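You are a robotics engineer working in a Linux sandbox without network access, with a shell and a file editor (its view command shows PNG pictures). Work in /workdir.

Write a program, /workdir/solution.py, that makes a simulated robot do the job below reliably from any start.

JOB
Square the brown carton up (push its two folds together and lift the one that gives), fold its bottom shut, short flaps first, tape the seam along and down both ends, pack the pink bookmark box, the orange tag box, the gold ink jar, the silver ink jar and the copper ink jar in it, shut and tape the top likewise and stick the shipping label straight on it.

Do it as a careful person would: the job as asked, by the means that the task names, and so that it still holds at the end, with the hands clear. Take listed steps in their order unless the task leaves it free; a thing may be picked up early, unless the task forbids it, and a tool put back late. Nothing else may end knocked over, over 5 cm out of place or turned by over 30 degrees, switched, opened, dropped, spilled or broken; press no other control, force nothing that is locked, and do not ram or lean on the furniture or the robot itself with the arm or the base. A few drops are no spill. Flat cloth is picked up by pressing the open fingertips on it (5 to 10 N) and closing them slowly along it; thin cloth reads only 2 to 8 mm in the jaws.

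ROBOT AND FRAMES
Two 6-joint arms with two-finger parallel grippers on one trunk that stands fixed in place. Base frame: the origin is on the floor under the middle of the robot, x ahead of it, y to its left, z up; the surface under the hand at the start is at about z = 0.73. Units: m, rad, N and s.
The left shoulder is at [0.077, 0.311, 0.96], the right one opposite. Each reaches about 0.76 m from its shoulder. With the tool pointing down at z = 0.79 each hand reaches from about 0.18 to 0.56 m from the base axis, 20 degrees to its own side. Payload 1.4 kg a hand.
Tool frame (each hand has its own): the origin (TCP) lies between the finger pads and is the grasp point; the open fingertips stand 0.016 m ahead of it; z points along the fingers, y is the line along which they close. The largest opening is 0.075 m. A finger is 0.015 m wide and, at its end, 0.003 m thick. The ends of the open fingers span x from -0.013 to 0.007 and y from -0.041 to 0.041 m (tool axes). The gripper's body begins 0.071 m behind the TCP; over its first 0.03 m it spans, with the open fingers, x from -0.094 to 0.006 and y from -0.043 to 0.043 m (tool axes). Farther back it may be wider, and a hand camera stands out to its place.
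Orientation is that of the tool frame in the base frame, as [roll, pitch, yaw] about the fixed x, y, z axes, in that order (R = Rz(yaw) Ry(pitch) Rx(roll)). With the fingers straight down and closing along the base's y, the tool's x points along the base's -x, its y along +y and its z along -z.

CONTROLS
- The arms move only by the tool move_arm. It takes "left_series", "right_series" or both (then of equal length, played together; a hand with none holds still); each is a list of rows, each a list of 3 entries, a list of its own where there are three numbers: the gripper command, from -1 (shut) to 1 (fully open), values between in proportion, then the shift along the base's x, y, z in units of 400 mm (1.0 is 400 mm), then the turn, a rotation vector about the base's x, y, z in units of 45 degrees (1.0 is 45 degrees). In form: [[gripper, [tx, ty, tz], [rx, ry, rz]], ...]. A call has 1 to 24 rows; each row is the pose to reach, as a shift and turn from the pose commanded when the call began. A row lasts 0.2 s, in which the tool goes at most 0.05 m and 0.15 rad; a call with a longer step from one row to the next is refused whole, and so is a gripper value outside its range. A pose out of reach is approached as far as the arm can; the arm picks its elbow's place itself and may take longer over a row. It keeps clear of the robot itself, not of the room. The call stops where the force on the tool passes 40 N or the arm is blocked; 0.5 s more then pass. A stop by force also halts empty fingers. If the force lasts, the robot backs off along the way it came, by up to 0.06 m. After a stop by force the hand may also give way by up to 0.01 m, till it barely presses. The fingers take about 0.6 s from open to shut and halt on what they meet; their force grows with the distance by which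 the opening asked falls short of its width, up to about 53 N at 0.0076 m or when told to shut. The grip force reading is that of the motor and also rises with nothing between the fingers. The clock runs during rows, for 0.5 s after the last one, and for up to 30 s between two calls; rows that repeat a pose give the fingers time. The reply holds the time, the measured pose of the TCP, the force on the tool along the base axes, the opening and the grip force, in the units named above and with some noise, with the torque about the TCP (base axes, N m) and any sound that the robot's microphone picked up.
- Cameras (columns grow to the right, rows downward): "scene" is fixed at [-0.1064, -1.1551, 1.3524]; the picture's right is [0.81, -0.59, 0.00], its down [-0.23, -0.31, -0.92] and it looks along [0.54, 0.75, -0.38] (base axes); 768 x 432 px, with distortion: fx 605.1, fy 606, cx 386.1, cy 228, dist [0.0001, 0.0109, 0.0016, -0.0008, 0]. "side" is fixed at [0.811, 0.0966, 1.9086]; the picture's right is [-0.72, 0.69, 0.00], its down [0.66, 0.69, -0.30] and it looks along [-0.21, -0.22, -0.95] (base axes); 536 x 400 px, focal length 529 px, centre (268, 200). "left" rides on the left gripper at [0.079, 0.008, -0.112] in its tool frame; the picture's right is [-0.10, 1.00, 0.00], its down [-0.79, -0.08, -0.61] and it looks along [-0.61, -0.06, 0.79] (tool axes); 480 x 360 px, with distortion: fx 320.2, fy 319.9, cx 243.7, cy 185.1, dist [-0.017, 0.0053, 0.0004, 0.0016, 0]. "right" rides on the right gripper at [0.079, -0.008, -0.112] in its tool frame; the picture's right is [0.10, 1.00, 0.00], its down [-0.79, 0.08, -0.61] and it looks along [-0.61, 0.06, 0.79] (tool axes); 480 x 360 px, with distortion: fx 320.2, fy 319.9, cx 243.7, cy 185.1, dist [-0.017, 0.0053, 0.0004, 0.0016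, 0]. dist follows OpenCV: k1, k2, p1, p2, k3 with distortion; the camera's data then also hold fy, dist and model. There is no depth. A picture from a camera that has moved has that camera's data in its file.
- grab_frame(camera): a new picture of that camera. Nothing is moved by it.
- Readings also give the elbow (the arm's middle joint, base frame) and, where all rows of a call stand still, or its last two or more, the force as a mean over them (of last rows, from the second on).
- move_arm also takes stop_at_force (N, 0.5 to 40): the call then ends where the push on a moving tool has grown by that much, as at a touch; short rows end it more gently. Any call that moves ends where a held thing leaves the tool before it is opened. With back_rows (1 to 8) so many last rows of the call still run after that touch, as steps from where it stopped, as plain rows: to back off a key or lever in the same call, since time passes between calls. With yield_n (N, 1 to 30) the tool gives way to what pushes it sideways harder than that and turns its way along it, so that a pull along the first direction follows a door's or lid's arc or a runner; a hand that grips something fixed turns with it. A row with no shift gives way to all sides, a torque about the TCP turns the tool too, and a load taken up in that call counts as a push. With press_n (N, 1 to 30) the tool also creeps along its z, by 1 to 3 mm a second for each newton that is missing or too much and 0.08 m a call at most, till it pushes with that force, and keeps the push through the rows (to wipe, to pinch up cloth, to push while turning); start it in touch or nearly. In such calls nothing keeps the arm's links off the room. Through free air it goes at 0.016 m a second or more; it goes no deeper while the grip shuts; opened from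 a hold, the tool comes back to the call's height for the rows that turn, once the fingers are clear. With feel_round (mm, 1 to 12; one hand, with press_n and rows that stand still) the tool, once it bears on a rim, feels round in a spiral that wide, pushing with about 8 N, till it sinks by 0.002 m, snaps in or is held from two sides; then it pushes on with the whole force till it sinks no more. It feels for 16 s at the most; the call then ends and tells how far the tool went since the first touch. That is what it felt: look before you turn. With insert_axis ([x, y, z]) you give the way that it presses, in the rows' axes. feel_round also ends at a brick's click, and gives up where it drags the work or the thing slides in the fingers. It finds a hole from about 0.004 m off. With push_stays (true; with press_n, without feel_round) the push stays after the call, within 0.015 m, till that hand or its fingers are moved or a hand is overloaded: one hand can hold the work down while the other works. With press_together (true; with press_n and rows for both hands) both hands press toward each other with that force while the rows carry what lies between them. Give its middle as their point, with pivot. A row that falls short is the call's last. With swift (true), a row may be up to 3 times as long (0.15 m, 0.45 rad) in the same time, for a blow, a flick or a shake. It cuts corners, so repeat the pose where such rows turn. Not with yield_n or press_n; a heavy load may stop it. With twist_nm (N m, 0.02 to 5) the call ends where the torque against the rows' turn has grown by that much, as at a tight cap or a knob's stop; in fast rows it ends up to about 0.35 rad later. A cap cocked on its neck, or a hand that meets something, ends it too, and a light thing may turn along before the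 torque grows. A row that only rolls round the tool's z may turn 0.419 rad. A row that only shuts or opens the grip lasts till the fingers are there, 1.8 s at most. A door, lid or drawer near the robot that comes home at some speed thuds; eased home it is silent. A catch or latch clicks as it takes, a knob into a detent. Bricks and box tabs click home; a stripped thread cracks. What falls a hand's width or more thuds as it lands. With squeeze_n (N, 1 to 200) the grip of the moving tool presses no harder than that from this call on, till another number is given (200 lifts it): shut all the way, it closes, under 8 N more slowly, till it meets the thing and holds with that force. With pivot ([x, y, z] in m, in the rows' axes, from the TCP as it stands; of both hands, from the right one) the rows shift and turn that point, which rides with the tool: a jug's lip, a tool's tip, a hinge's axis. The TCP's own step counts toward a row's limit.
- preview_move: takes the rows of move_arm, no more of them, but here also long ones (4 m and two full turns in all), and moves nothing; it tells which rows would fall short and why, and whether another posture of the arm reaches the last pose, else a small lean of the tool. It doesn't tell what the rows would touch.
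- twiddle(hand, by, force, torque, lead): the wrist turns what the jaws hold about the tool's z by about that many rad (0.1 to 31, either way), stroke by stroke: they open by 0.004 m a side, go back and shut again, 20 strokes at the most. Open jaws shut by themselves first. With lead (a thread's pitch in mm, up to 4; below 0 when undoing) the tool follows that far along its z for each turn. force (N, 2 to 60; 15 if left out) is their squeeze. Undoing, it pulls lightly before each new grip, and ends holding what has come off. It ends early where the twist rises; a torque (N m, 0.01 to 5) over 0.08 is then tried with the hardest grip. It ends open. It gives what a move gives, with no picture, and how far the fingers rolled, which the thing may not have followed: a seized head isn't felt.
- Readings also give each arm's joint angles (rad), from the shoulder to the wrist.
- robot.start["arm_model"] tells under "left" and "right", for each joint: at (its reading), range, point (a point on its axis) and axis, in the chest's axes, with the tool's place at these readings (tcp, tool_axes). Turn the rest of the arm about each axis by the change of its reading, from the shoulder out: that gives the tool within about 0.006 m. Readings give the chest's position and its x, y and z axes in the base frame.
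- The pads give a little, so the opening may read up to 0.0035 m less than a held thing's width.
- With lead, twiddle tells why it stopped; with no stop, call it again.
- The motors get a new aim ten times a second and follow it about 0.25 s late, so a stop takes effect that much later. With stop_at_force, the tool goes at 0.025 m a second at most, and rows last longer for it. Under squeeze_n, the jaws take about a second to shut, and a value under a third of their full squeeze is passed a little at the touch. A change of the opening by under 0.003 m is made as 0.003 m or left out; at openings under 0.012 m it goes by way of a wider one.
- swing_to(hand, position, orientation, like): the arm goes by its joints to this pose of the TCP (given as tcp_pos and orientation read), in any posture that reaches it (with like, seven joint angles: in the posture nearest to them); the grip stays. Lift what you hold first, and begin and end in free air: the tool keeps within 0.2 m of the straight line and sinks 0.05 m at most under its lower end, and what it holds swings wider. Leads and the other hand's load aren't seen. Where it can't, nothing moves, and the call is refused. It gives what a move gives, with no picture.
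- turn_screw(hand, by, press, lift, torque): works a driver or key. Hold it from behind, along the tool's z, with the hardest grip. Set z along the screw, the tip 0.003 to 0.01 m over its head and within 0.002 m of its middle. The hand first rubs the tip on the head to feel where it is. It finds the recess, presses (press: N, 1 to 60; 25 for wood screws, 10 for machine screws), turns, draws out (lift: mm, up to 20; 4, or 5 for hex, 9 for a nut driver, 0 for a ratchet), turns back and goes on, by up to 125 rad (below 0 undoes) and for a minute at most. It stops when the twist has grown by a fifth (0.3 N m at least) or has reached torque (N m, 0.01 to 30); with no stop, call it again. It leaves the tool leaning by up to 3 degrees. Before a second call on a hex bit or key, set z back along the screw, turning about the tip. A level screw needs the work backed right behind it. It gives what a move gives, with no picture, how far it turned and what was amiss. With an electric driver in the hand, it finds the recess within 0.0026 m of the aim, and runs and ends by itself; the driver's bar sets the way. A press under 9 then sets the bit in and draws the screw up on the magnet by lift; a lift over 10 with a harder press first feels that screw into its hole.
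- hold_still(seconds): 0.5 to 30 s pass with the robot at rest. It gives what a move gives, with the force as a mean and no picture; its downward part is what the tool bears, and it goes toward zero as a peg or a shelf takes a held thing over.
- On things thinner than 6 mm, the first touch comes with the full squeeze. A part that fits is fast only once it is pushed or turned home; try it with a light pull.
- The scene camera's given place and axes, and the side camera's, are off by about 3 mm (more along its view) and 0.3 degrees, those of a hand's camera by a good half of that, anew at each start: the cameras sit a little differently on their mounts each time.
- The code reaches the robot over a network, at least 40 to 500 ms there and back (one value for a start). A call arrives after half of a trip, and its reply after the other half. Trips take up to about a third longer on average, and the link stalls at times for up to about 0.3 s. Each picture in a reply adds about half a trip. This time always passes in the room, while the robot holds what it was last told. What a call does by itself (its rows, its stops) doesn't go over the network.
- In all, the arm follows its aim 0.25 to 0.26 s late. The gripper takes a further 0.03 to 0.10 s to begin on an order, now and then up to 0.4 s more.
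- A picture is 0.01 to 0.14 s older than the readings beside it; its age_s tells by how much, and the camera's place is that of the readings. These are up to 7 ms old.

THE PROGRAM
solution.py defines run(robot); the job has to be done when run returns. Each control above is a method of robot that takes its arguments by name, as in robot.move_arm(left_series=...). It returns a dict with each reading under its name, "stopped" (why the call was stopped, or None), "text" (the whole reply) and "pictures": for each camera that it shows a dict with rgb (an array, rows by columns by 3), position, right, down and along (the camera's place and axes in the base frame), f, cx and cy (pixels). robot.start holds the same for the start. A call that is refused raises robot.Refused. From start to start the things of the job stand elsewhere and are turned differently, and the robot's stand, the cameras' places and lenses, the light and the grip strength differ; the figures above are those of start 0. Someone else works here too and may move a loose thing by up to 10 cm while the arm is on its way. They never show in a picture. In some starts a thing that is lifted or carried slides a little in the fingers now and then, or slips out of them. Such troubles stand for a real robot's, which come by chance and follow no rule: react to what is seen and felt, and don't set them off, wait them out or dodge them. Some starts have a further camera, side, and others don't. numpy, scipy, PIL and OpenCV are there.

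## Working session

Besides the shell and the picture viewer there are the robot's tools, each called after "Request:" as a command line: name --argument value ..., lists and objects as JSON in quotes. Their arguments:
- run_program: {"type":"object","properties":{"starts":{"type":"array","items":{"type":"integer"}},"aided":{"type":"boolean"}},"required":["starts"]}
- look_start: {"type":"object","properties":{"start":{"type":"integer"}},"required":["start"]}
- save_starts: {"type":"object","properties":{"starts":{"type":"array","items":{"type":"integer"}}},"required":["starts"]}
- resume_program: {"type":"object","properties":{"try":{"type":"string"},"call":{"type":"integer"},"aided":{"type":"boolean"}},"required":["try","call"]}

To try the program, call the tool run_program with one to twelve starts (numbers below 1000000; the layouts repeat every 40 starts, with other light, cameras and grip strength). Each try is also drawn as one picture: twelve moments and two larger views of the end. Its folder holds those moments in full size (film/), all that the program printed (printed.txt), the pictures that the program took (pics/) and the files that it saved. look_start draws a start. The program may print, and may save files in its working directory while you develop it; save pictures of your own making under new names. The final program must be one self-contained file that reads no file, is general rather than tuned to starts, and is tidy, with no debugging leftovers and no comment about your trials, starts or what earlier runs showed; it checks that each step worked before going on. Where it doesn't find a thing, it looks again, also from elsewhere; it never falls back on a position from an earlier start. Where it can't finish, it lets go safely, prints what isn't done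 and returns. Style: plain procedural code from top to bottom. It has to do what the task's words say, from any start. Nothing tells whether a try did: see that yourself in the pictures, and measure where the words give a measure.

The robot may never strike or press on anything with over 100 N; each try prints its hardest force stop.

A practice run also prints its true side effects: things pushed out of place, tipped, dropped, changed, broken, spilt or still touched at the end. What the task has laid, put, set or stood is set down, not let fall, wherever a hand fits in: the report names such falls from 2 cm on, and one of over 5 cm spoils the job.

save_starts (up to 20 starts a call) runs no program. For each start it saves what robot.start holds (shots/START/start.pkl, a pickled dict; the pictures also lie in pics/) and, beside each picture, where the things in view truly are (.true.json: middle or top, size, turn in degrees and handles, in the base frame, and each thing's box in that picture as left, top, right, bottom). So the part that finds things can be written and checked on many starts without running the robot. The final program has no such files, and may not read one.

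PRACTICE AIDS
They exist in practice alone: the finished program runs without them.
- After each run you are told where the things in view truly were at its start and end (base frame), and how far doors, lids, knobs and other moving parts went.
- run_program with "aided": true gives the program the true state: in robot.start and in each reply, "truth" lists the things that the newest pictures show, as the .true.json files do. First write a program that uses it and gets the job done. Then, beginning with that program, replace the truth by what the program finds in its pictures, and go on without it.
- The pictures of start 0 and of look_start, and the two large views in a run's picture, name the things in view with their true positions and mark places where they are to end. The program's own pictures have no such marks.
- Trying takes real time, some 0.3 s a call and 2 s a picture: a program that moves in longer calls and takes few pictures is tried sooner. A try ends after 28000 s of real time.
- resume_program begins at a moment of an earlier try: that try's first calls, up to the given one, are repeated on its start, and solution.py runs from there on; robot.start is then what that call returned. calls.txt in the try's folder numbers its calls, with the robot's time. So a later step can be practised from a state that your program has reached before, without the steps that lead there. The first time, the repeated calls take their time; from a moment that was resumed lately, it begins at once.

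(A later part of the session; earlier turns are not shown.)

```bash
cd /workdir && ls && ls src exp tools old && wc -l src/*.py exp/common.py exp/s9.py && cat src/base.py
```

```text
__pycache__
exp
last.sh
mk.sh
old
pics
runs
shots
solution.py
src
start0
tools
v
exp:
common.py
e1.py
e2.py
e3.py
e4.py
e5.py
f1.py
g1.py
s1.py
s2.py
s3.py
s4.py
s5.py
s6.py
s7.py
s8.py
s9.py
view.py

old:
base1.py

src:
base.py
dbg.py

tools:
cal1.py
cal2.py
dry.py
geo.py
k1.py
k2.py
kin.py
mos.py
t.py
truth.py
  442 src/base.py
   79 src/dbg.py
   57 exp/common.py
   49 exp/s9.py
  627 total
import numpy as np
import cv2
from scipy.ndimage import map_coordinates
from scipy.optimize import least_squares
from scipy.spatial.transform import Rotation

S = {}
HANDS = ('left', 'right')
OTHER = {'left': 'right', 'right': 'left'}
EX, EY, EZ = np.eye(3)
TABLE = 0.73
LOW = np.array([-2.58, -1.535, 0.035, -1.535, -1.535, -2.059])
HIGH = np.array([2.58, 2.059, 3.05, 1.535, 1.535, 2.059])
DRAG = np.radians([0.42, 1.0, 1.0, 1.0, 1.1, 0.85])
STIFF = np.array([80.0, 80.0, 80.0, 10.0, 10.0, 10.0])
TIP = np.array([0.001, 0.0, 0.016])
TIP_CORNERS = np.array([[x, y, 0.016] for x in (-0.004, 0.007) for y in (-0.002, 0.002)])


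class Trouble(Exception):
    pass


# ---------------------------------------------------------------- geometry

def vec(*a):
    return np.array(a, float)


def unit(v):
    v = np.asarray(v, float)
    return v / np.linalg.norm(v)


def heading(deg):
    return vec(np.cos(np.radians(deg)), np.sin(np.radians(deg)), 0)


def bearing(v):
    return np.degrees(np.arctan2(v[1], v[0]))


def wrap(deg, period=360):
    return (deg + period / 2) % period - period / 2


def from_rotvec(v):
    a = np.sqrt(v[0] * v[0] + v[1] * v[1] + v[2] * v[2])
    if a < 1e-12:
        return np.eye(3)
    K = np.array([[0, -v[2], v[1]], [v[2], 0, -v[0]], [-v[1], v[0], 0]]) / a
    return np.eye(3) + np.sin(a) * K + (1 - np.cos(a)) * K @ K


def rot(axis, deg):
    return from_rotvec(unit(axis) * np.radians(deg))


def turns(axis, a):
    """Rotations about base axis number axis, for an array of angles."""
    M, i, j = np.zeros(np.shape(a) + (3, 3)), (axis + 1) % 3, (axis + 2) % 3
    M[..., axis, axis] = 1
    M[..., i, i] = M[..., j, j] = np.cos(a)
    M[..., j, i], M[..., i, j] = np.sin(a), -np.sin(a)
    return M


def rotvec(R):
    return Rotation.from_matrix(R).as_rotvec()


def cross(a, b):
    return vec(a[1] * b[2] - a[2] * b[1], a[2] * b[0] - a[0] * b[2], a[0] * b[1] - a[1] * b[0])


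def frame(z, x):
    z = unit(z)
    x = unit(np.asarray(x, float) - z * np.dot(x, z))
    return np.stack([x, cross(z, x), z], 1)


def between(a, b, t):
    return a[0] + (b[0] - a[0]) * t, from_rotvec(rotvec(b[1] @ a[1].T) * t) @ a[1]


def shifted(a, by):
    return a[0] + by, a[1]


def tip_at(p, R, tip=TIP):
    return np.asarray(p, float) - R @ tip, R


def touching(p, R, into):
    """The tool pose whose shut fingertips just meet a surface at p, pressing along into."""
    lead = ((TIP_CORNERS - TIP) @ (into @ R)[..., None]).max(-2)
    return p - lead * into - R @ TIP, R


# ---------------------------------------------------------------- the arms' model

def shoulder(hand):
    return vec(0.06, 0.3 if hand == 'left' else -0.3, 0.96)


def links(hand, q):
    """Elbow, wrist and tool pose of the nominal arm at these joint angles."""
    turn, upper, lower = turns(2, q[..., 0]), q[..., 1, None], q[..., 1, None] + q[..., 2, None] - 0.2402
    ahead = turn[..., 0]
    elbow = shoulder(hand) + (0.02 + 0.264 * np.sin(upper)) * ahead + 0.264 * np.cos(upper) * EZ
    wrist = elbow + 0.2522 * (np.sin(lower) * ahead + np.cos(lower) * EZ)
    link = turn @ turns(1, q[..., 1] + q[..., 2] + q[..., 3] - np.pi / 2)
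    R = (link @ turns(2, q[..., 4]) @ turns(0, q[..., 5]))[..., ::-1] * vec(-1, 1, 1)
    return elbow, wrist, wrist + 0.074 * link[..., 0] + 0.1663 * R[..., 2] + 0.044 * R[..., 0], R


def forward(hand, q):
    return links(hand, q)[2:]


def inverse(hand, p, R):
    """The joint angles of the nominal arm for a tool pose; the elbow comes out beyond straight where it is too far."""
    x, z = R[..., 0], R[..., 2]
    w = p - 0.1663 * z - 0.044 * x - shoulder(hand)
    q1 = np.arctan2(w[..., 1], w[..., 0])
    turn = turns(2, q1)
    q5 = np.arcsin(np.clip((z * turn[..., 1]).sum(-1), -1, 1))
    pitch = (np.arctan2(-z[..., 2], (z * turn[..., 0]).sum(-1)) + 2) % (2 * np.pi) - 2
    link = turn @ turns(1, pitch) @ turns(2, q5)
    q6 = np.arctan2((x * link[..., 1]).sum(-1), -(x * link[..., 2]).sum(-1))
    r, h = np.hypot(w[..., 0], w[..., 1]) - 0.02 - 0.074 * np.cos(pitch), w[..., 2] + 0.074 * np.sin(pitch)
    c = (r * r + h * h - 0.264 ** 2 - 0.2522 ** 2) / (2 * 0.264 * 0.2522)
    bend = np.where(c < 1, np.arccos(np.clip(c, -1, 1)), 1 - c)
    q2 = np.arctan2(r, h) - np.arctan2(0.2522 * np.sin(bend), 0.264 + 0.2522 * np.cos(bend))
    q3 = bend + 0.2402
    return np.stack([q1, q2, q3, pitch - (q2 + q3 - np.pi / 2), q5, q6], -1)


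def true_pose(hand, q, fault=None):
    """Where the tool really is at these joint readings, given the arm's joint offsets and the shift and tilt of its base."""
    fault = S['fault'][hand] if fault is None else fault
    p, R = forward(hand, q + fault[:6])
    B = from_rotvec(vec(fault[9], fault[10], 0))
    return shoulder(hand) + (p - shoulder(hand)) @ B.T + fault[6:9], B @ R


def joints(hand, p, R):
    """The joint readings that bring the tool to a true pose."""
    fault = S['fault'][hand]
    B = from_rotvec(vec(-fault[9], -fault[10], 0))
    return inverse(hand, shoulder(hand) + (p - fault[6:9] - shoulder(hand)) @ B.T, B @ R) - fault[:6]


def strain(hand, q, force, point):
    """How far the soft joints must be led for a point of the tool to push with this force."""
    p, R = forward(hand, q + np.vstack([np.zeros(6), np.eye(6) * 1e-4]))
    tips = p + R @ point
    return (tips[1:] - tips[0]) @ force / 1e-4 / STIFF


def slack(q):
    """How far the joints stay from their ends (rad); below 0 they are out of range."""
    return np.minimum(np.minimum(q - LOW, HIGH - q).min(-1), q[..., 2] - 0.45)


def room(hand, p, R):
    return slack(joints(hand, p, R))


def read_pose(hand, reply=None):
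    r = reply or S['last']
    return vec(*r[hand + '_tcp_pos']), Rotation.from_euler('xyz', r[hand + '_orientation']).as_matrix()


def read_joints(hand):
    return inverse(hand, *read_pose(hand))


def pose(hand):
    return true_pose(hand, read_joints(hand))


def goal(hand):
    return true_pose(hand, S['want'][hand])


def tip(hand):
    p, R = pose(hand)
    return p + R @ S['point'][hand]


def width(hand):
    return S['last'][hand + '_gripper_width']


# ---------------------------------------------------------------- moving

def begin(robot):
    S.update(robot=robot, last=robot.start, things={})
    for key in ('aim', 'want'):
        S[key] = {h: read_joints(h) for h in HANDS}
    for key, n in (('fault', 11), ('way', 6), ('trim', 6), ('push', 3), ('load', 4), ('held', (0, 4))):
        S[key] = {h: np.zeros(n) for h in HANDS}
    S['grip'] = {h: 1.0 for h in HANDS}
    S['point'] = {h: TIP for h in HANDS}


def steps(a, b, step, turn):
    return max(1, int(np.ceil(max(np.linalg.norm(b[0] - a[0]) / step, np.linalg.norm(rotvec(b[1] @ a[1].T)) / turn))))


def play(plan, **options):
    """Runs equally long lists of (joint angles, push) for one hand or both, leading each joint by its friction and load."""
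    aims = {}
    for h, path in plan.items():
        if min(slack(q) for q, _ in path) < 0.02:
            raise Trouble('a pose is out of the %s arm\'s reach' % h)
    for h, path in plan.items():
        aims[h] = [forward(h, S['aim'][h])]
        for q, push in path:
            S['way'][h] = np.clip(S['way'][h] + (q - S['want'][h]) / 0.005, -1, 1)
            S['trim'][h] = S['trim'][h] * np.exp(-np.abs(q - S['want'][h]).max() / 0.6)
            lead = DRAG * S['way'][h] + S['trim'][h]
            lead += strain(h, q, push, S['point'][h]) + strain(h, q, S['load'][h][3] * EZ, S['load'][h][:3])
            aims[h].append(forward(h, np.clip(q + lead, np.maximum(LOW + 0.01, vec(-9, -9, 0.3, -9, -9, -9)), HIGH - 0.01)))
            S['want'][h], S['push'][h] = q, push
    rows = []
    for i in range(len(path)):
        n = max(steps(a[i], a[i + 1], 0.049, 0.147) for a in aims.values())
        rows += [{h: between(a[i], a[i + 1], (k + 1) / n) for h, a in aims.items()} for k in range(n)]
    for i in range(0, len(rows), 24):
        series = {}
        for h in plan:
            p0, R0 = forward(h, S['aim'][h])
            series[h + '_series'] = [[float(S['grip'][h]), ((row[h][0] - p0) / 0.4).tolist(), (rotvec(row[h][1] @ R0.T) / (np.pi / 4)).tolist()]
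                                     for row in rows[i:i + 24]]
            S['aim'][h] = inverse(h, *rows[i:i + 24][-1][h])
        reply = S['last'] = S['robot'].move_arm(**series, **options)
        trace(reply, plan)
        if reply['stopped'] or 'out of reach' in reply['text']:
            for h in plan:
                S['aim'][h], S['want'][h] = read_joints(h), read_joints(h)
                for key in ('way', 'trim', 'push'):
                    S[key][h] = S[key][h] * 0
            return False
    return True


def move(step=0.03, turn=0.12, rest=1, options=None, **ways):
    """Moves one hand or both along straight lines through lists of (place, axes) or (place, axes, push); two lists go together."""
    count, plan = max(len(w) for w in ways.values()), {h: [] for h in ways}
    for h, way in ways.items():
        way = [goal(h) + (S['push'][h],)] + list(way) + [way[-1]] * (count - len(way))
        for i in range(count):
            way[i + 1] = (tuple(way[i + 1]) + way[i][2:])[:3]
        ways[h] = way
    for i in range(count):
        n = max(max(steps(w[i], w[i + 1], step, turn), int(np.ceil(np.linalg.norm(w[i + 1][2] - w[i][2]) / 2))) for w in ways.values())
        for h, w in ways.items():
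            plan[h] += [(joints(h, *between(w[i], w[i + 1], t)), w[i][2] + (w[i + 1][2] - w[i][2]) * t) for t in np.arange(1, n + 1) / n]
    return play({h: path + path[-1:] * rest for h, path in plan.items()}, **(options or {}))


def go(hand, *poses, **kw):
    return move(**{hand: poses}, **kw)


def push(**forces):
    return move(**{h: [goal(h) + (f,)] for h, f in forces.items()})


def stay(*hands, rows=2, **options):
    return play({h: [(S['want'][h], S['push'][h])] * rows for h in hands}, **options)


def settle(*hands, tol=0.0015, tries=3):
    """Leads the joints of hands in free air on till they stand where they are wanted."""
    for _ in range(tries):
        off = [h for h in hands if np.linalg.norm(tip(h) - goal(h)[0] - goal(h)[1] @ S['point'][h]) > tol]
        if not off:
            return
        for h in off:
            miss = S['want'][h] - read_joints(h)
            miss[np.abs(miss) < 0.002] = 0
            way = S['way'][h]
            S['trim'][h] = np.clip(S['trim'][h] + 0.8 * miss * np.abs(way), -0.12, 0.12)
            S['way'][h] = np.where(miss == 0, way, np.sign(miss) * np.where(way * miss > 0, 1, 0.7))
        stay(*off)


def grip(hand, opening, rows=3, **options):
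    S['grip'][hand] = np.clip(opening / 0.0375 - 1, -1, 1)
    stay(hand, rows=rows, **options)
    return width(hand)


# ---------------------------------------------------------------- planning

def box(middle, axes, half):
    return np.asarray(middle, float), axes, np.asarray(half, float)


def obstacles(*but):
    """The table and the known things as boxes, without those named."""
    table = box([0.7, 0, TABLE - 0.2], np.eye(3), [0.55, 2, 0.2])
    return [table] + [b for name, boxes in S['things'].items() if name not in but for b in boxes]


def hand_shape(hand, opening=None):
    """Balls that cover a hand and what it holds: tool x, y, z, radius and the gap that each should keep."""
    half = ((S['grip'][hand] + 1) * 0.0375 if opening is None else opening) / 2
    balls = []
    for d in (0.015, 0.03, 0.045, 0.06, 0.073, 0.085):
        thick = 0.002 + 0.176 * d + 0.18 * max(0, d - 0.025)
        balls += [[x, y, 0.016 - d, 0, 0.13 * d] for x in (0.007, 0.002 - 0.45 * d, -0.004 - 0.9 * d) for y in (-half - thick, half + thick)]
    balls += [[x, y, -0.086, 0.016, 0.012] for x in (-0.08, -0.056, -0.032, -0.008) for y in (-0.03, 0, 0.03)]
    balls += [[0.079, 0, -0.115, 0.02, 0.012], [0.05, 0, -0.125, 0.01, 0.012], [0.02, 0, -0.13, 0.012, 0.012]]
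    balls += [[-0.044, 0, z, 0.036, 0.015] for z in (-0.125, -0.166, -0.2)]
    return np.vstack([balls, np.c_[S['held'][hand], np.full(len(S['held'][hand]), 0.012)]])


def arm_balls(hand, q, shape):
    """The middles of the balls of a hand and its arm at joint readings q, with their radii and gaps."""
    p, R = true_pose(hand, q)
    elbow, wrist = links(hand, q + S['fault'][hand][:6])[:2]
    arm = np.stack([wrist + (elbow - wrist) * t for t in (0, 0.25, 0.5, 0.75, 1)], -2)
    middles = np.concatenate([p[..., None, :] + shape[:, :3] @ R.swapaxes(-1, -2), arm], -2)
    return middles, np.r_[shape[:, 3], [0.045] * 5], np.r_[shape[:, 4], [0.02] * 5]


def gaps(middles, boxes):
    """The distance of points from the nearest box; below 0 inside."""
    flat, best = middles.reshape(-1, 3).astype(np.float32), np.inf
    for middle, axes, half in boxes:
        d = np.abs(flat @ axes.astype(np.float32) - (middle @ axes).astype(np.float32)) - half.astype(np.float32)
        outside = np.maximum(d, 0)
        best = np.minimum(best, np.sqrt(np.einsum('ij,ij->i', outside, outside)) + np.minimum(np.maximum(np.maximum(d[:, 0], d[:, 1]), d[:, 2]), 0))
    return best.reshape(middles.shape[:-1])


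def apart(middles, hand, q):
    """The distance of points from an arm that stands at q."""
    others, radii, _ = arm_balls(hand, q, hand_shape(hand))
    keep = np.r_[np.arange(0, 36, 7), np.arange(36, len(radii))]
    d = np.sqrt(np.maximum((middles ** 2).sum(-1)[..., None] - 2 * middles @ others[keep].T + (others[keep] ** 2).sum(-1), 0))
    return (d - np.maximum(radii[keep], 0.012)).min(-1)


def tool_axes():
    """Orientations of the tool all over the lower half of the sphere."""
    if 'axes' not in S:
        S['axes'] = np.array([rot(heading(az + 90), -tilt) @ frame(-EZ, heading(spin))
                              for tilt in range(0, 91, 10) for az in np.linspace(0, 360, int(24 * np.sin(np.radians(tilt))) + 1, endpoint=False)
                              for spin in range(0, 360, 20)])
    return S['axes']


def pose_costs(hand, p, R, boxes, other=None, opening=None, soft=()):
    """What speaks against each of many tool poses: joints near their ends, boxes and the other arm too near.
    The fingers' ends may touch the soft boxes."""
    q = joints(hand, p, R)
    free = slack(q)
    cost, ok = np.full(len(q), np.inf), free > 0.08
    if ok.any():
        middles, radii, gap = arm_balls(hand, q[ok], hand_shape(hand, opening))
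        d = gaps(middles, boxes)
        if len(soft):
            d[:, 12:] = np.minimum(d[:, 12:], gaps(middles[:, 12:], soft))
        if other is not None:
            d = np.minimum(d, apart(middles, OTHER[hand], other) - 0.01)
        clear = ((d - radii) / gap).min(-1)
        cost[ok] = (np.maximum(0.45 - free[ok], 0) / 0.25) ** 2 + (np.maximum(1.3 - clear, 0) / 0.6) ** 2
    return cost


def plan_touch(hand, stages, other=None):
    """Finds tool poses that lead the shut fingertips through stages, turning as little as may be.
    A stage holds: at, into, boxes and perhaps soft (boxes), turn (which the tool should follow), dislike (a cost of axes)."""
    axes, layers = tool_axes(), []
    for i, stage in enumerate(stages):
        p, R = touching(stage['at'], axes, stage['into'])
        cost = pose_costs(hand, p, R, stage['boxes'], None if other is None else other[i], 0, stage.get('soft', ()))
        cost = cost + (stage['dislike'](axes) if 'dislike' in stage else 0)
        keep = np.argsort(cost)[:500]
        keep = keep[cost[keep] < 60]
        if not len(keep):
            raise Trouble('the %s hand cannot get at a place' % hand)
        total, came = cost[keep], None
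        if layers:
            before, sofar, _ = layers[-1]
            turned = stage.get('turn', np.eye(3)) @ before[1]
            swing = np.arccos(np.clip((R[keep].reshape(-1, 9) @ turned.reshape(-1, 9).T - 1) / 2, -1, 1))
            options = sofar + (swing / 0.5) ** 2 + 0.6 * swing + 100 * (swing > 0.9)
            came, total = options.argmin(1), total + options.min(1)
        layers.append(((p[keep], R[keep]), total, came))
    k, poses = layers[-1][1].argmin(), []
    cost = layers[-1][1][k]
    for (p, R), _, came in layers[::-1]:
        poses.insert(0, (p[k], R[k]))
        k = k if came is None else came[k]
    return poses, cost


def joint_line(corners, step):
    path = [corners[0][None]]
    for a, b in zip(corners, corners[1:]):
        n = int(np.abs(b - a).max() / step) + 1
        path.append(a + (b - a) * np.arange(1, n + 1)[:, None] / n)
    return np.vstack(path)


def travel(hand, target, boxes=None):
    """Takes a hand by its joints to a pose, on a way that keeps clear of the boxes and of the other arm."""
    boxes, shape = obstacles() if boxes is None else boxes, hand_shape(hand)
    shape = np.vstack([shape, np.r_[TIP, 0.008, 0]])

    def clearance(q):
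        middles, radii, _ = arm_balls(hand, q, shape)
        return (np.minimum(gaps(middles, boxes), apart(middles, OTHER[hand], S['want'][OTHER[hand]]) - 0.01) - radii).min(-1)

    q0, q1 = S['want'][hand], joints(hand, *target)
    ends = clearance(np.array([q0, q1]))
    ways, chance = [[q0, q1]], np.random.default_rng(0)
    for k in range(300):
        lift = [vec(0, -chance.uniform(0, 0.25 + k / 300), 0, 0, 0, 0) + chance.normal(0, 0.04 + k / 900, 6) for _ in range(2)]
        t = chance.uniform(0, 0.4, 2) * (k % 2)
        ways.append([q0, q0 + (q1 - q0) * t[0] + lift[0], q1 + (q0 - q1) * t[1] + lift[1], q1])
    best = -np.inf, None
    for way in sorted(ways, key=lambda w: np.abs(np.diff(w, axis=0)).max(1).sum()):
        q = joint_line(way, 0.05)
        if slack(q).min() < min(0.08, slack(q0), slack(q1)):
            continue
        need = np.minimum(0.03, np.minimum(ends[0] - 0.003 + 0.06 * np.abs(q - q0).max(1), ends[1] - 0.003 + 0.06 * np.abs(q - q1).max(1)))
        best = max(best, ((clearance(q) - need).min(), way), key=lambda b: b[0])
        if best[0] >= 0:
            break
    log('travel', hand, round(best[0], 3), ends.round(3))
    if best[0] < -0.02:
        raise Trouble('the %s arm finds no free way' % hand)
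    return play({hand: [(q, np.zeros(3)) for q in joint_line(best[1], 0.1)[1:]] + [(q1, np.zeros(3))]})
```

```bash
cd /workdir && cat src/dbg.py exp/common.py exp/s9.py tools/dry.py mk.sh last.sh tools/t.py
```

```text
import pickle
REC = open('rec.pkl', 'wb')
LOG = open('log.txt', 'w')
np.set_printoptions(precision=4, suppress=True, linewidth=200, legacy='1.25')


def log(*a):
    print(*a, file=LOG, flush=True)


def slim(r):
    return {k: v for k, v in r.items() if k != 'pictures'}


def dump(*a):
    pickle.dump(a, REC)
    REC.flush()


def mine():
    return {k: v for k, v in S.items() if k not in ('robot', 'last', 'axes', 'n', 'cache')}


def trace(r, plan):
    S['n'] = S.get('n', 0) + 1
    dump('move', S['n'], slim(r), mine(), list(plan))
    for h in plan:
        g, G = goal(h)
        log('  #%d %s' % (S['n'], h[0]), (tip(h) * 1000).round(0), 'e', ((tip(h) - g - G @ S['point'][h]) * 1000).round(0), 'F', np.round(r[h + '_wrist_force']), 'w%.0f' % (1000 * r[h + '_gripper_width']), (r['stopped'] or '')[:70])
    for line in r['text'].split('\n'):
        if not line.startswith(('t:', 'stop', 'left_', 'right_', 'chest', 'left joints', 'right joints')) and line:
            log('     !', line)


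def snap(*cams):
    for cam in cams:
        S['n'] = S.get('n', 0) + 1
        r = S['robot'].grab_frame(camera=cam)
        dump('snap', S['n'], cam, r['pictures'][cam], slim(S['last']), r.get('truth'), {h: np.copy(S['fault'][h]) for h in HANDS})
        if r.get('truth'):
            S['last']['truth'] = r['truth']
    return r['pictures'][cam]


def truth():
    t = S['last'].get('truth') or []
    t = t['things'] if isinstance(t, dict) else t
    return {x['name']: x for x in t}


def state(tag=''):
    t = truth()
    log('   >', '#%d' % S['n'], tag, '; '.join('%s %s' % (n[13:].replace(' flap', '').replace('bottom', 'b').replace('top', 't'), x['now']) for n, x in sorted(t.items()) if 'now' in x and abs(x['now']) > 0.5), [(x['centre'], x['yaw'], x['tilt']) for n, x in t.items() if n == 'brown carton'])


def wait(t):
    S['n'] = S.get('n', 0) + 1
    S['last'] = S['robot'].hold_still(seconds=t)


def mark(name):
    wait(0.5)
    dump('move', S['n'], slim(S['last']), mine(), [])
    log('MARK', name, S['n'])


def resume(robot, run, n):
    begin(robot)
    f = open('/workdir/runs/%s/rec.pkl' % run, 'rb')
    while True:
        try:
            r = pickle.load(f)
        except EOFError:
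            break
        if r[0] == 'move' and r[1] <= n:
            S.update(r[3])
    S['n'] = n
    log('resumed', run, n, robot.start.get('t'))

def fault37():
    S['fault']['right'] = np.r_[np.radians([-0.2,-0.4,1.4,1.1,-0.8,5.7]), .0105-.0002,0,-.0007, np.radians([-.2,-.35])]
    S['fault']['left'] = np.r_[np.radians([0.6,2.0,-0.9,4.9,-2.0,8.2]), .0155-.001,.001,-.001, np.radians([-.35,-1.4])]

def tool(z, x):
    return frame(z, x)

def lean(az, tilt):
    """unit vector pointing down, leaning by tilt toward azimuth az"""
    a, t = np.radians([az, tilt])
    return vec(np.cos(a) * np.sin(t), np.sin(a) * np.sin(t), -np.cos(t))

def push(rows=3, **f):
    for h in f:
        S['push'][h] = np.array(f[h], float)
    return play({h: [S['want'][h]] * rows for h in f})

def cam_in_tool(hand):
    k = 1 if hand == 'left' else -1
    return vec(.079, .008 * k, -.112), vec(-.61, -.06 * k, .79)

def view_pose(hand, target, dist, direction, off=12, prefer=None):
    """tool pose whose camera sees target along direction, off degrees from the optical axis away from the fingers"""
    c, a = cam_in_tool(hand)
    a = rot(EY, off) @ a
    best = None
    for roll in range(0, 360, 10):
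        d = unit(direction)
        W = rot(d, roll) @ frame(d, cross(d, vec(.3, .9, .1)))
        R = W @ frame(a, EX).T
        p = np.asarray(target) - d * dist - R @ c
        low = min((p + R @ v)[2] for v in (TIP, vec(-.094, .043, -.071), vec(-.094, -.043, -.071), vec(.1, 0, -.11)))
        sc = min(room(hand, p, R), .4) + min(0, low - .76) * 20 + (0.1 * R[:, 0] @ prefer if prefer is not None else 0)
        if best is None or sc > best[0]:
            best = sc, p, R
    log('view', hand, best[0])
    return best[1:]

def flat_true():
    t = truth()['brown carton']
    a = np.radians(t['yaw'])
    return vec(t['centre'][0], t['centre'][1], TABLE), -vec(np.cos(a), np.sin(a), 0), vec(-np.sin(a), np.cos(a), 0)

def wall():
    return truth()['brown carton right wall']['now']

def low_tip(p, R):
    """pose with the lowest tip corner at p"""
    c = [vec(x, y, .016) for x in (-.004, .007) for y in (-.0015, .0015)]
    drop = min((R @ (k - TIP))[2] for k in c)
    return tip_at(np.asarray(p) - EZ * drop, R)


def ang():
    t = truth()
    for n, s, o in (('right', 1, 0), ('left', 1, 0), ('back', -1, 180)):
        if 'brown carton %s wall' % n in t: return o + s * t['brown carton %s wall' % n]['now']

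def run(robot):
    begin(robot); fault37()
    S['grip'] = {'left': -1, 'right': -1}
    swing('left', tip_at([.44, -.02, .85], frame(lean(-45, 25), [-1, 0, 0])))
    swing('right', tip_at([.44, -.45, .82], frame(lean(90, 0), [0, 1, 0])))
    c, u, w = flat_true()
    A, C = c + .11 * u, c - .26 * u
    RL = rot(w, -20) @ rot(u, -5) @ frame(-EZ, -w)
    RR = rot(w, -14) @ frame(-EZ, u)
    face = vec(.007, 0, .016)
    move(left=[low_tip(A + .014 * u + .03 * EZ, RL)], right=[tip_at(C - .03 * u + .03 * EZ, RR, face)])
    move(left=[low_tip(A + .014 * u + .008 * EZ, RL)], right=[tip_at(C - .012 * u + .01 * EZ, RR, face)])
    settle('left', 'right', tries=2)
    move(left=[low_tip(A + .014 * u - .004 * EZ, RL)], right=[tip_at(C - .012 * u + .001 * EZ, RR, face)], step=.003)
    push(left=-3 * EZ, rows=2)
    move(left=[low_tip(A + .002 * u - .002 * EZ, RL)], right=[tip_at(C + .001 * EZ, RR, face)], step=.003)
    push(left=-8 * u - 3 * EZ, right=6 * u, rows=3)
    go('right', tip_at(C + .024 * EZ, RR, face), step=.005)
    for F in np.arange(12, 33, 3):
        if not push(left=-F * u - (3 + F / 5) * EZ, right=F * u, rows=2): break
        if ang() > 4: break
    state('opened %d' % F)
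    def at(deg, back=0):
        a = np.radians(deg)
        t = np.clip((deg - 30) / 60, 0, 1)
        A1 = A - .11 * t * u
        R1 = rot(w, -np.clip(deg - 50, 0, 42)) @ RL
        R2 = rot(w, -np.clip((deg - 50) / 4, 0, 16)) @ RR
        up = np.clip((deg - 70) / 20, 0, 1) * .014
        return dict(left=[low_tip(A1 + .002 * u + (up - .002) * EZ, R1)], right=[tip_at(A1 - .22 * u + .15 * (-np.cos(a) * u + np.sin(a) * EZ) - .002 * EZ - (.003 + back) * u, R2, face)])
    def to(deg, M, back=0):
        a = np.radians(deg)
        d = (.22 + .15 * np.cos(a)) * u - .15 * np.sin(a) * EZ
        F = min(16, M * np.linalg.norm(d) / (.033 * np.sin(a))) * unit(d)
        S['push']['right'], S['push']['left'] = F, -(F @ u) * u - (3 * EZ if deg < 70 else 0)
        move(**at(deg, back), step=.01, rest=0)
    for d in (15, 20, 25, 35, 45, 60, 75, 90):
        to(d, .3); state(d)
    for top in (90, 105, 120, 135):
        for d in range(90, top + 1, 15): to(d, .3)
        wait(1); state('pushed %d' % top)
        if top == 120: snap('scene')
        d = top
        while d > 30 and ang() < d + 8:
            d -= 10; to(d, 0)
        wait(1); state('released')
        for d in range(d + 10, 90, 15): to(d, .3)
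    snap('scene')
"""dry.py [run n | start]: plays solution.py against an ideal arm to find errors and reach problems"""
import sys, os, pickle, copy, numpy as np
from scipy.spatial.transform import Rotation as Ro
sys.path.insert(0, '/workdir/tools')
os.makedirs('/tmp/dry', exist_ok=True); os.chdir('/tmp/dry')
def recs(d):
    f = open(d + '/rec.pkl', 'rb'); out = []
    while True:
        try: out.append(pickle.load(f))
        except EOFError: return out
class Robot:
    class Refused(Exception): pass
    def __init__(s):
        s.n = 0
        st = pickle.load(open('/workdir/shots/%d/start.pkl' % (int(sys.argv[1].split('start')[-1]) % 40), 'rb'))
        s.pics = st['pictures']
        if len(sys.argv) > 2:
            rs = [r for r in recs('/workdir/runs/' + sys.argv[1]) if r[1] <= int(sys.argv[2])]
            st = dict([r for r in rs if r[0] == 'move'][-1][2], pictures={})
        else:
            import json
            st['truth'] = json.load(open('/workdir/shots/%d/pics/000_scene.true.json' % (int(sys.argv[1]) % 40)))['things']
        s.start = st; s.now = copy.deepcopy({k: v for k, v in st.items() if k != 'pictures'})
    def reply(s):
        s.n += 1
        return dict(copy.deepcopy(s.now), stopped=None, text='', pictures={})
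    def move_arm(s, **k):
        for h in ('left', 'right'):
            rows = k.get(h + '_series')
            if not rows: continue
            assert 1 <= len(rows) <= 24
            g, t, r = rows[-1]
            s.now[h + '_tcp_pos'] = list(np.array(s.now[h + '_tcp_pos']) + .4 * np.array(t))
            s.now[h + '_orientation'] = list((Ro.from_rotvec(np.array(r) * np.pi / 4) * Ro.from_euler('xyz', s.now[h + '_orientation'])).as_euler('xyz'))
            s.now[h + '_gripper_width'] = max(float(os.environ.get('W', 0)), (g + 1) * .0375)
            n = len(rows)
        s.now['t'] += .2 * n + .5
        return s.reply()
    def hold_still(s, seconds): return s.reply()
    def grab_frame(s, camera): return dict(s.reply(), pictures={camera: s.pics.get(camera, s.pics['scene'])})
import runpy
r = Robot()
runpy.run_path('/workdir/solution.py')['run'](r)
print('dry ok', r.n, 'calls', round(r.now['t']), 's')
#!/bin/bash
cd /workdir
cat "$@" > solution.py
python3 -m py_compile solution.py
#!/bin/bash
# last.sh [cols] [width] [grep pattern]
cd /workdir; d=$(ls -d runs/* | tail -1); echo $d
python3 tools/mos.py v/a.png ${1:-4} ${2:-480} $(ls $d/pics/*png | grep -v /000_ | grep -E "${3:-.}")
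exec(open('/workdir/src/base.py').read())
np.set_printoptions(precision=3, suppress=True, linewidth=200)
import sys; sys.path.insert(0,'/workdir/tools')
import pickle, glob
from geo import *
from scipy.optimize import least_squares
from scipy.ndimage import map_coordinates, gaussian_filter
def recs(d):
    f=open(d+'/rec.pkl','rb'); out=[]
    while True:
        try: out.append(pickle.load(f))
        except EOFError: return out
def jac(h,q):
    p,R=forward(h,q); J=np.zeros((6,6))
    for j in range(6):
        p1,R1=forward(h,q+np.eye(6)[j]*1e-5); J[:3,j]=(p1-p)/1e-5; J[3:,j]=rotvec(R1@R.T)/1e-5
    return J
def scat(x,y,c,xr,yr,title,w=250,h=200):
    im=np.full((h,w,3),255,np.uint8); X=lambda v:int((v-xr[0])/(xr[1]-xr[0])*(w-1)); Y=lambda v:int((yr[1]-v)/(yr[1]-yr[0])*(h-1))
    for v in range(int(yr[0]),int(yr[1])+1): cv2.line(im,(0,Y(v)),(w,Y(v)),(210,)*3 if v else (90,)*3)
    cv2.line(im,(X(0),0),(X(0),h),(90,)*3); c=(c-c.min())/(np.ptp(c)+1e-9)
    for a,b,k in zip(x,y,c): cv2.circle(im,(X(a),Y(b)),2,(int(255*(1-k)),0,int(255*k)),-1)
    cv2.putText(im,title,(3,14),0,.45,(0,0,0)); cv2.rectangle(im,(0,0),(w-1,h-1),(0,0,0)); return im
def truecam(r):
    cam,last,fault=dict(r[3]),r[4],r[6]; h=r[2]
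    for k in ('position','right','down','along'): cam[k]=np.array(cam[k],float)
    if h not in HANDS: return cam
    p0,R0=read_pose(h,last); p,R=true_pose(h,inverse(h,p0,R0),fault[h]); D=R@R0.T
    for k in ('right','down','along'): cam[k]=D@cam[k]
    cam['position']=p+D@(cam['position']-p0); return cam
def plane(cam,o,u,v,ur,vr,res=0.0003,grid=0.01):
    us=np.arange(*ur,res); vs=np.arange(*vr,res); U,V=np.meshgrid(us,vs)
    uv,z=project(cam,o+U.reshape(-1,1)*u+V.reshape(-1,1)*v); m=uv.reshape(U.shape+(2,)).astype(np.float32)
    im=cv2.remap(cam['rgb'][...,::-1].copy(),m[...,0],m[...,1],cv2.INTER_CUBIC)
    im=(255*(im/255.)**.6).astype(np.uint8)
    for g in np.arange(-40,40)*grid:
        c=(0,0,255) if abs(g)<1e-6 else (0,255,255); o2=im.copy()
        cv2.line(o2,(int((g-ur[0])/res),0),(int((g-ur[0])/res),5000),c); cv2.line(o2,(0,int((g-vr[0])/res)),(5000,int((g-vr[0])/res)),c); im=cv2.addWeighted(im,.6,o2,.4,0)
    return im
```

View /workdir/start0/pics/000_scene.png

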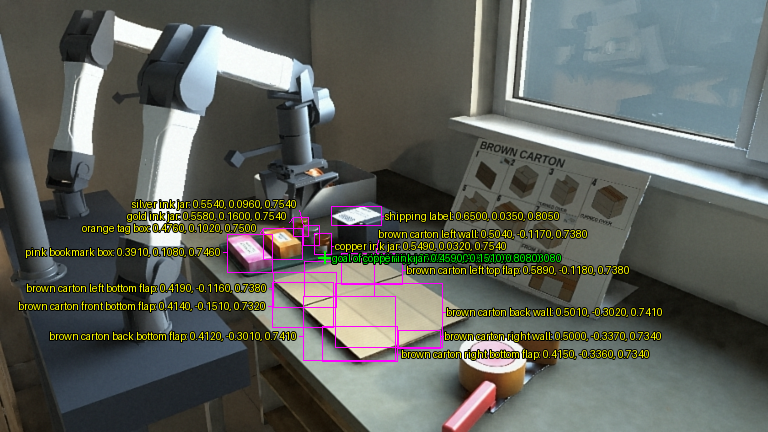

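```bash
cd /workdir && python3 -c "
import json
for f in ['scene']:
    t=json.load(open('shots/37/pics/000_%s.true.json'%f))
    for x in t['things']: print({k:v for k,v in x.items() if k!='box'})
    print({k:v for k,v in t.items() if k!='things'})
"; ls shots/37/pics; ls runs | tail -5
```

```text
{'name': 'brown carton', 'centre': [0.46, -0.155, 0.732], 'size': [0.22, 0.101, 0.004], 'yaw': -90.0, 'tilt': 0, 'foot_top_z': [0.73, 0.733]}
{'name': 'pink bookmark box', 'centre': [0.385, 0.105, 0.746], 'size': [0.16, 0.056, 0.024], 'yaw': -90.0, 'tilt': 0, 'foot_top_z': [0.734, 0.758]}
{'name': 'brown carton inside', 'top': [0.415, -0.155, 0.808], 'size': [0.208, 0.138], 'yaw': -90.0}
{'name': 'orange tag box', 'centre': [0.47, 0.105, 0.75], 'size': [0.11, 0.055, 0.032], 'yaw': -90.0, 'tilt': 0, 'foot_top_z': [0.734, 0.766]}
{'name': 'gold ink jar', 'centre': [0.548, 0.169, 0.754], 'size': [0.039, 0.039, 0.04], 'yaw': -90.0, 'tilt': 0, 'foot_top_z': [0.734, 0.774]}
{'name': 'silver ink jar', 'centre': [0.548, 0.105, 0.754], 'size': [0.039, 0.039, 0.04], 'yaw': -90.0, 'tilt': 0, 'foot_top_z': [0.734, 0.774]}
{'name': 'copper ink jar', 'centre': [0.548, 0.041, 0.754], 'size': [0.039, 0.039, 0.04], 'yaw': -90.0, 'tilt': 0, 'foot_top_z': [0.734, 0.774]}
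{'name': 'shipping label', 'centre': [0.677, 0.04, 0.805], 'size': [0.076, 0.1, 0.0], 'yaw': -90.0, 'tilt': 0, 'foot_top_z': [0.804, 0.806]}
{'name': 'brown carton left bottom flap', 'centre': [0.375, -0.12, 0.738], 'handles': [[0.345, -0.144, 0.739]], 'moves': 'turns', 'axis': [0.0, -1.0, 0.03], 'pivot': [0.413, -0.12, 0.738], 'now': 0.0, 'shut_open': [90.0, 0.0]}
{'name': 'brown carton front bottom flap', 'centre': [0.371, -0.155, 0.732], 'handles': [[0.341, -0.119, 0.732]], 'moves': 'turns', 'axis': [0.0, 1.0, 0.0], 'pivot': [0.409, -0.155, 0.732], 'now': 0.0, 'shut_open': [90.0, 0.0]}
{'name': 'brown carton left wall', 'centre': [0.46, -0.12, 0.738], 'moves': 'turns', 'axis': [-1.0, 0.0, 0.0], 'pivot': [0.46, -0.195, 0.739], 'now': 2.0, 'shut_open': [90.0, 0.0]}
{'name': 'brown carton back bottom flap', 'centre': [0.371, -0.305, 0.741], 'handles': [[0.342, -0.34, 0.741]], 'moves': 'turns', 'axis': [0.0, -1.0, 0.0], 'pivot': [0.409, -0.305, 0.741], 'now': 0.0, 'shut_open': [90.0, 0.0]}
{'name': 'brown carton right bottom flap', 'centre': [0.375, -0.34, 0.734], 'handles': [[0.345, -0.316, 0.734]], 'moves': 'turns', 'axis': [0.0, 1.0, -0.03], 'pivot': [0.413, -0.34, 0.734], 'now': -0.0, 'shut_open': [90.0, 0.0]}
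{'name': 'brown carton back wall', 'centre': [0.46, -0.305, 0.741], 'moves': 'turns', 'axis': [-1.0, 0.0, 0.0], 'pivot': [0.46, -0.415, 0.739], 'now': 178.0, 'shut_open': [90.0, 0.0]}
{'name': 'brown carton left top flap', 'centre': [0.545, -0.12, 0.738], 'handles': [[0.575, -0.12, 0.738]], 'moves': 'turns', 'axis': [0.0, 1.0, -0.03], 'pivot': [0.507, -0.12, 0.738], 'now': 0.0, 'shut_open': [90.0, 0.0]}
{'name': 'brown carton right wall', 'centre': [0.46, -0.34, 0.734], 'moves': 'turns', 'axis': [-1.0, 0.0, 0.0], 'pivot': [0.46, -0.265, 0.733], 'now': 2.0, 'shut_open': [90.0, 0.0]}
{'time_s': 0.0}
000_left.json
000_left.png
000_left.true.json
000_right.json
000_right.png
000_right.true.json
000_scene.json
000_scene.png
000_scene.true.json
000_side.json
000_side.png
000_side.true.json
024_start37
025_start37
026_start37
027_start37
028_start37
```

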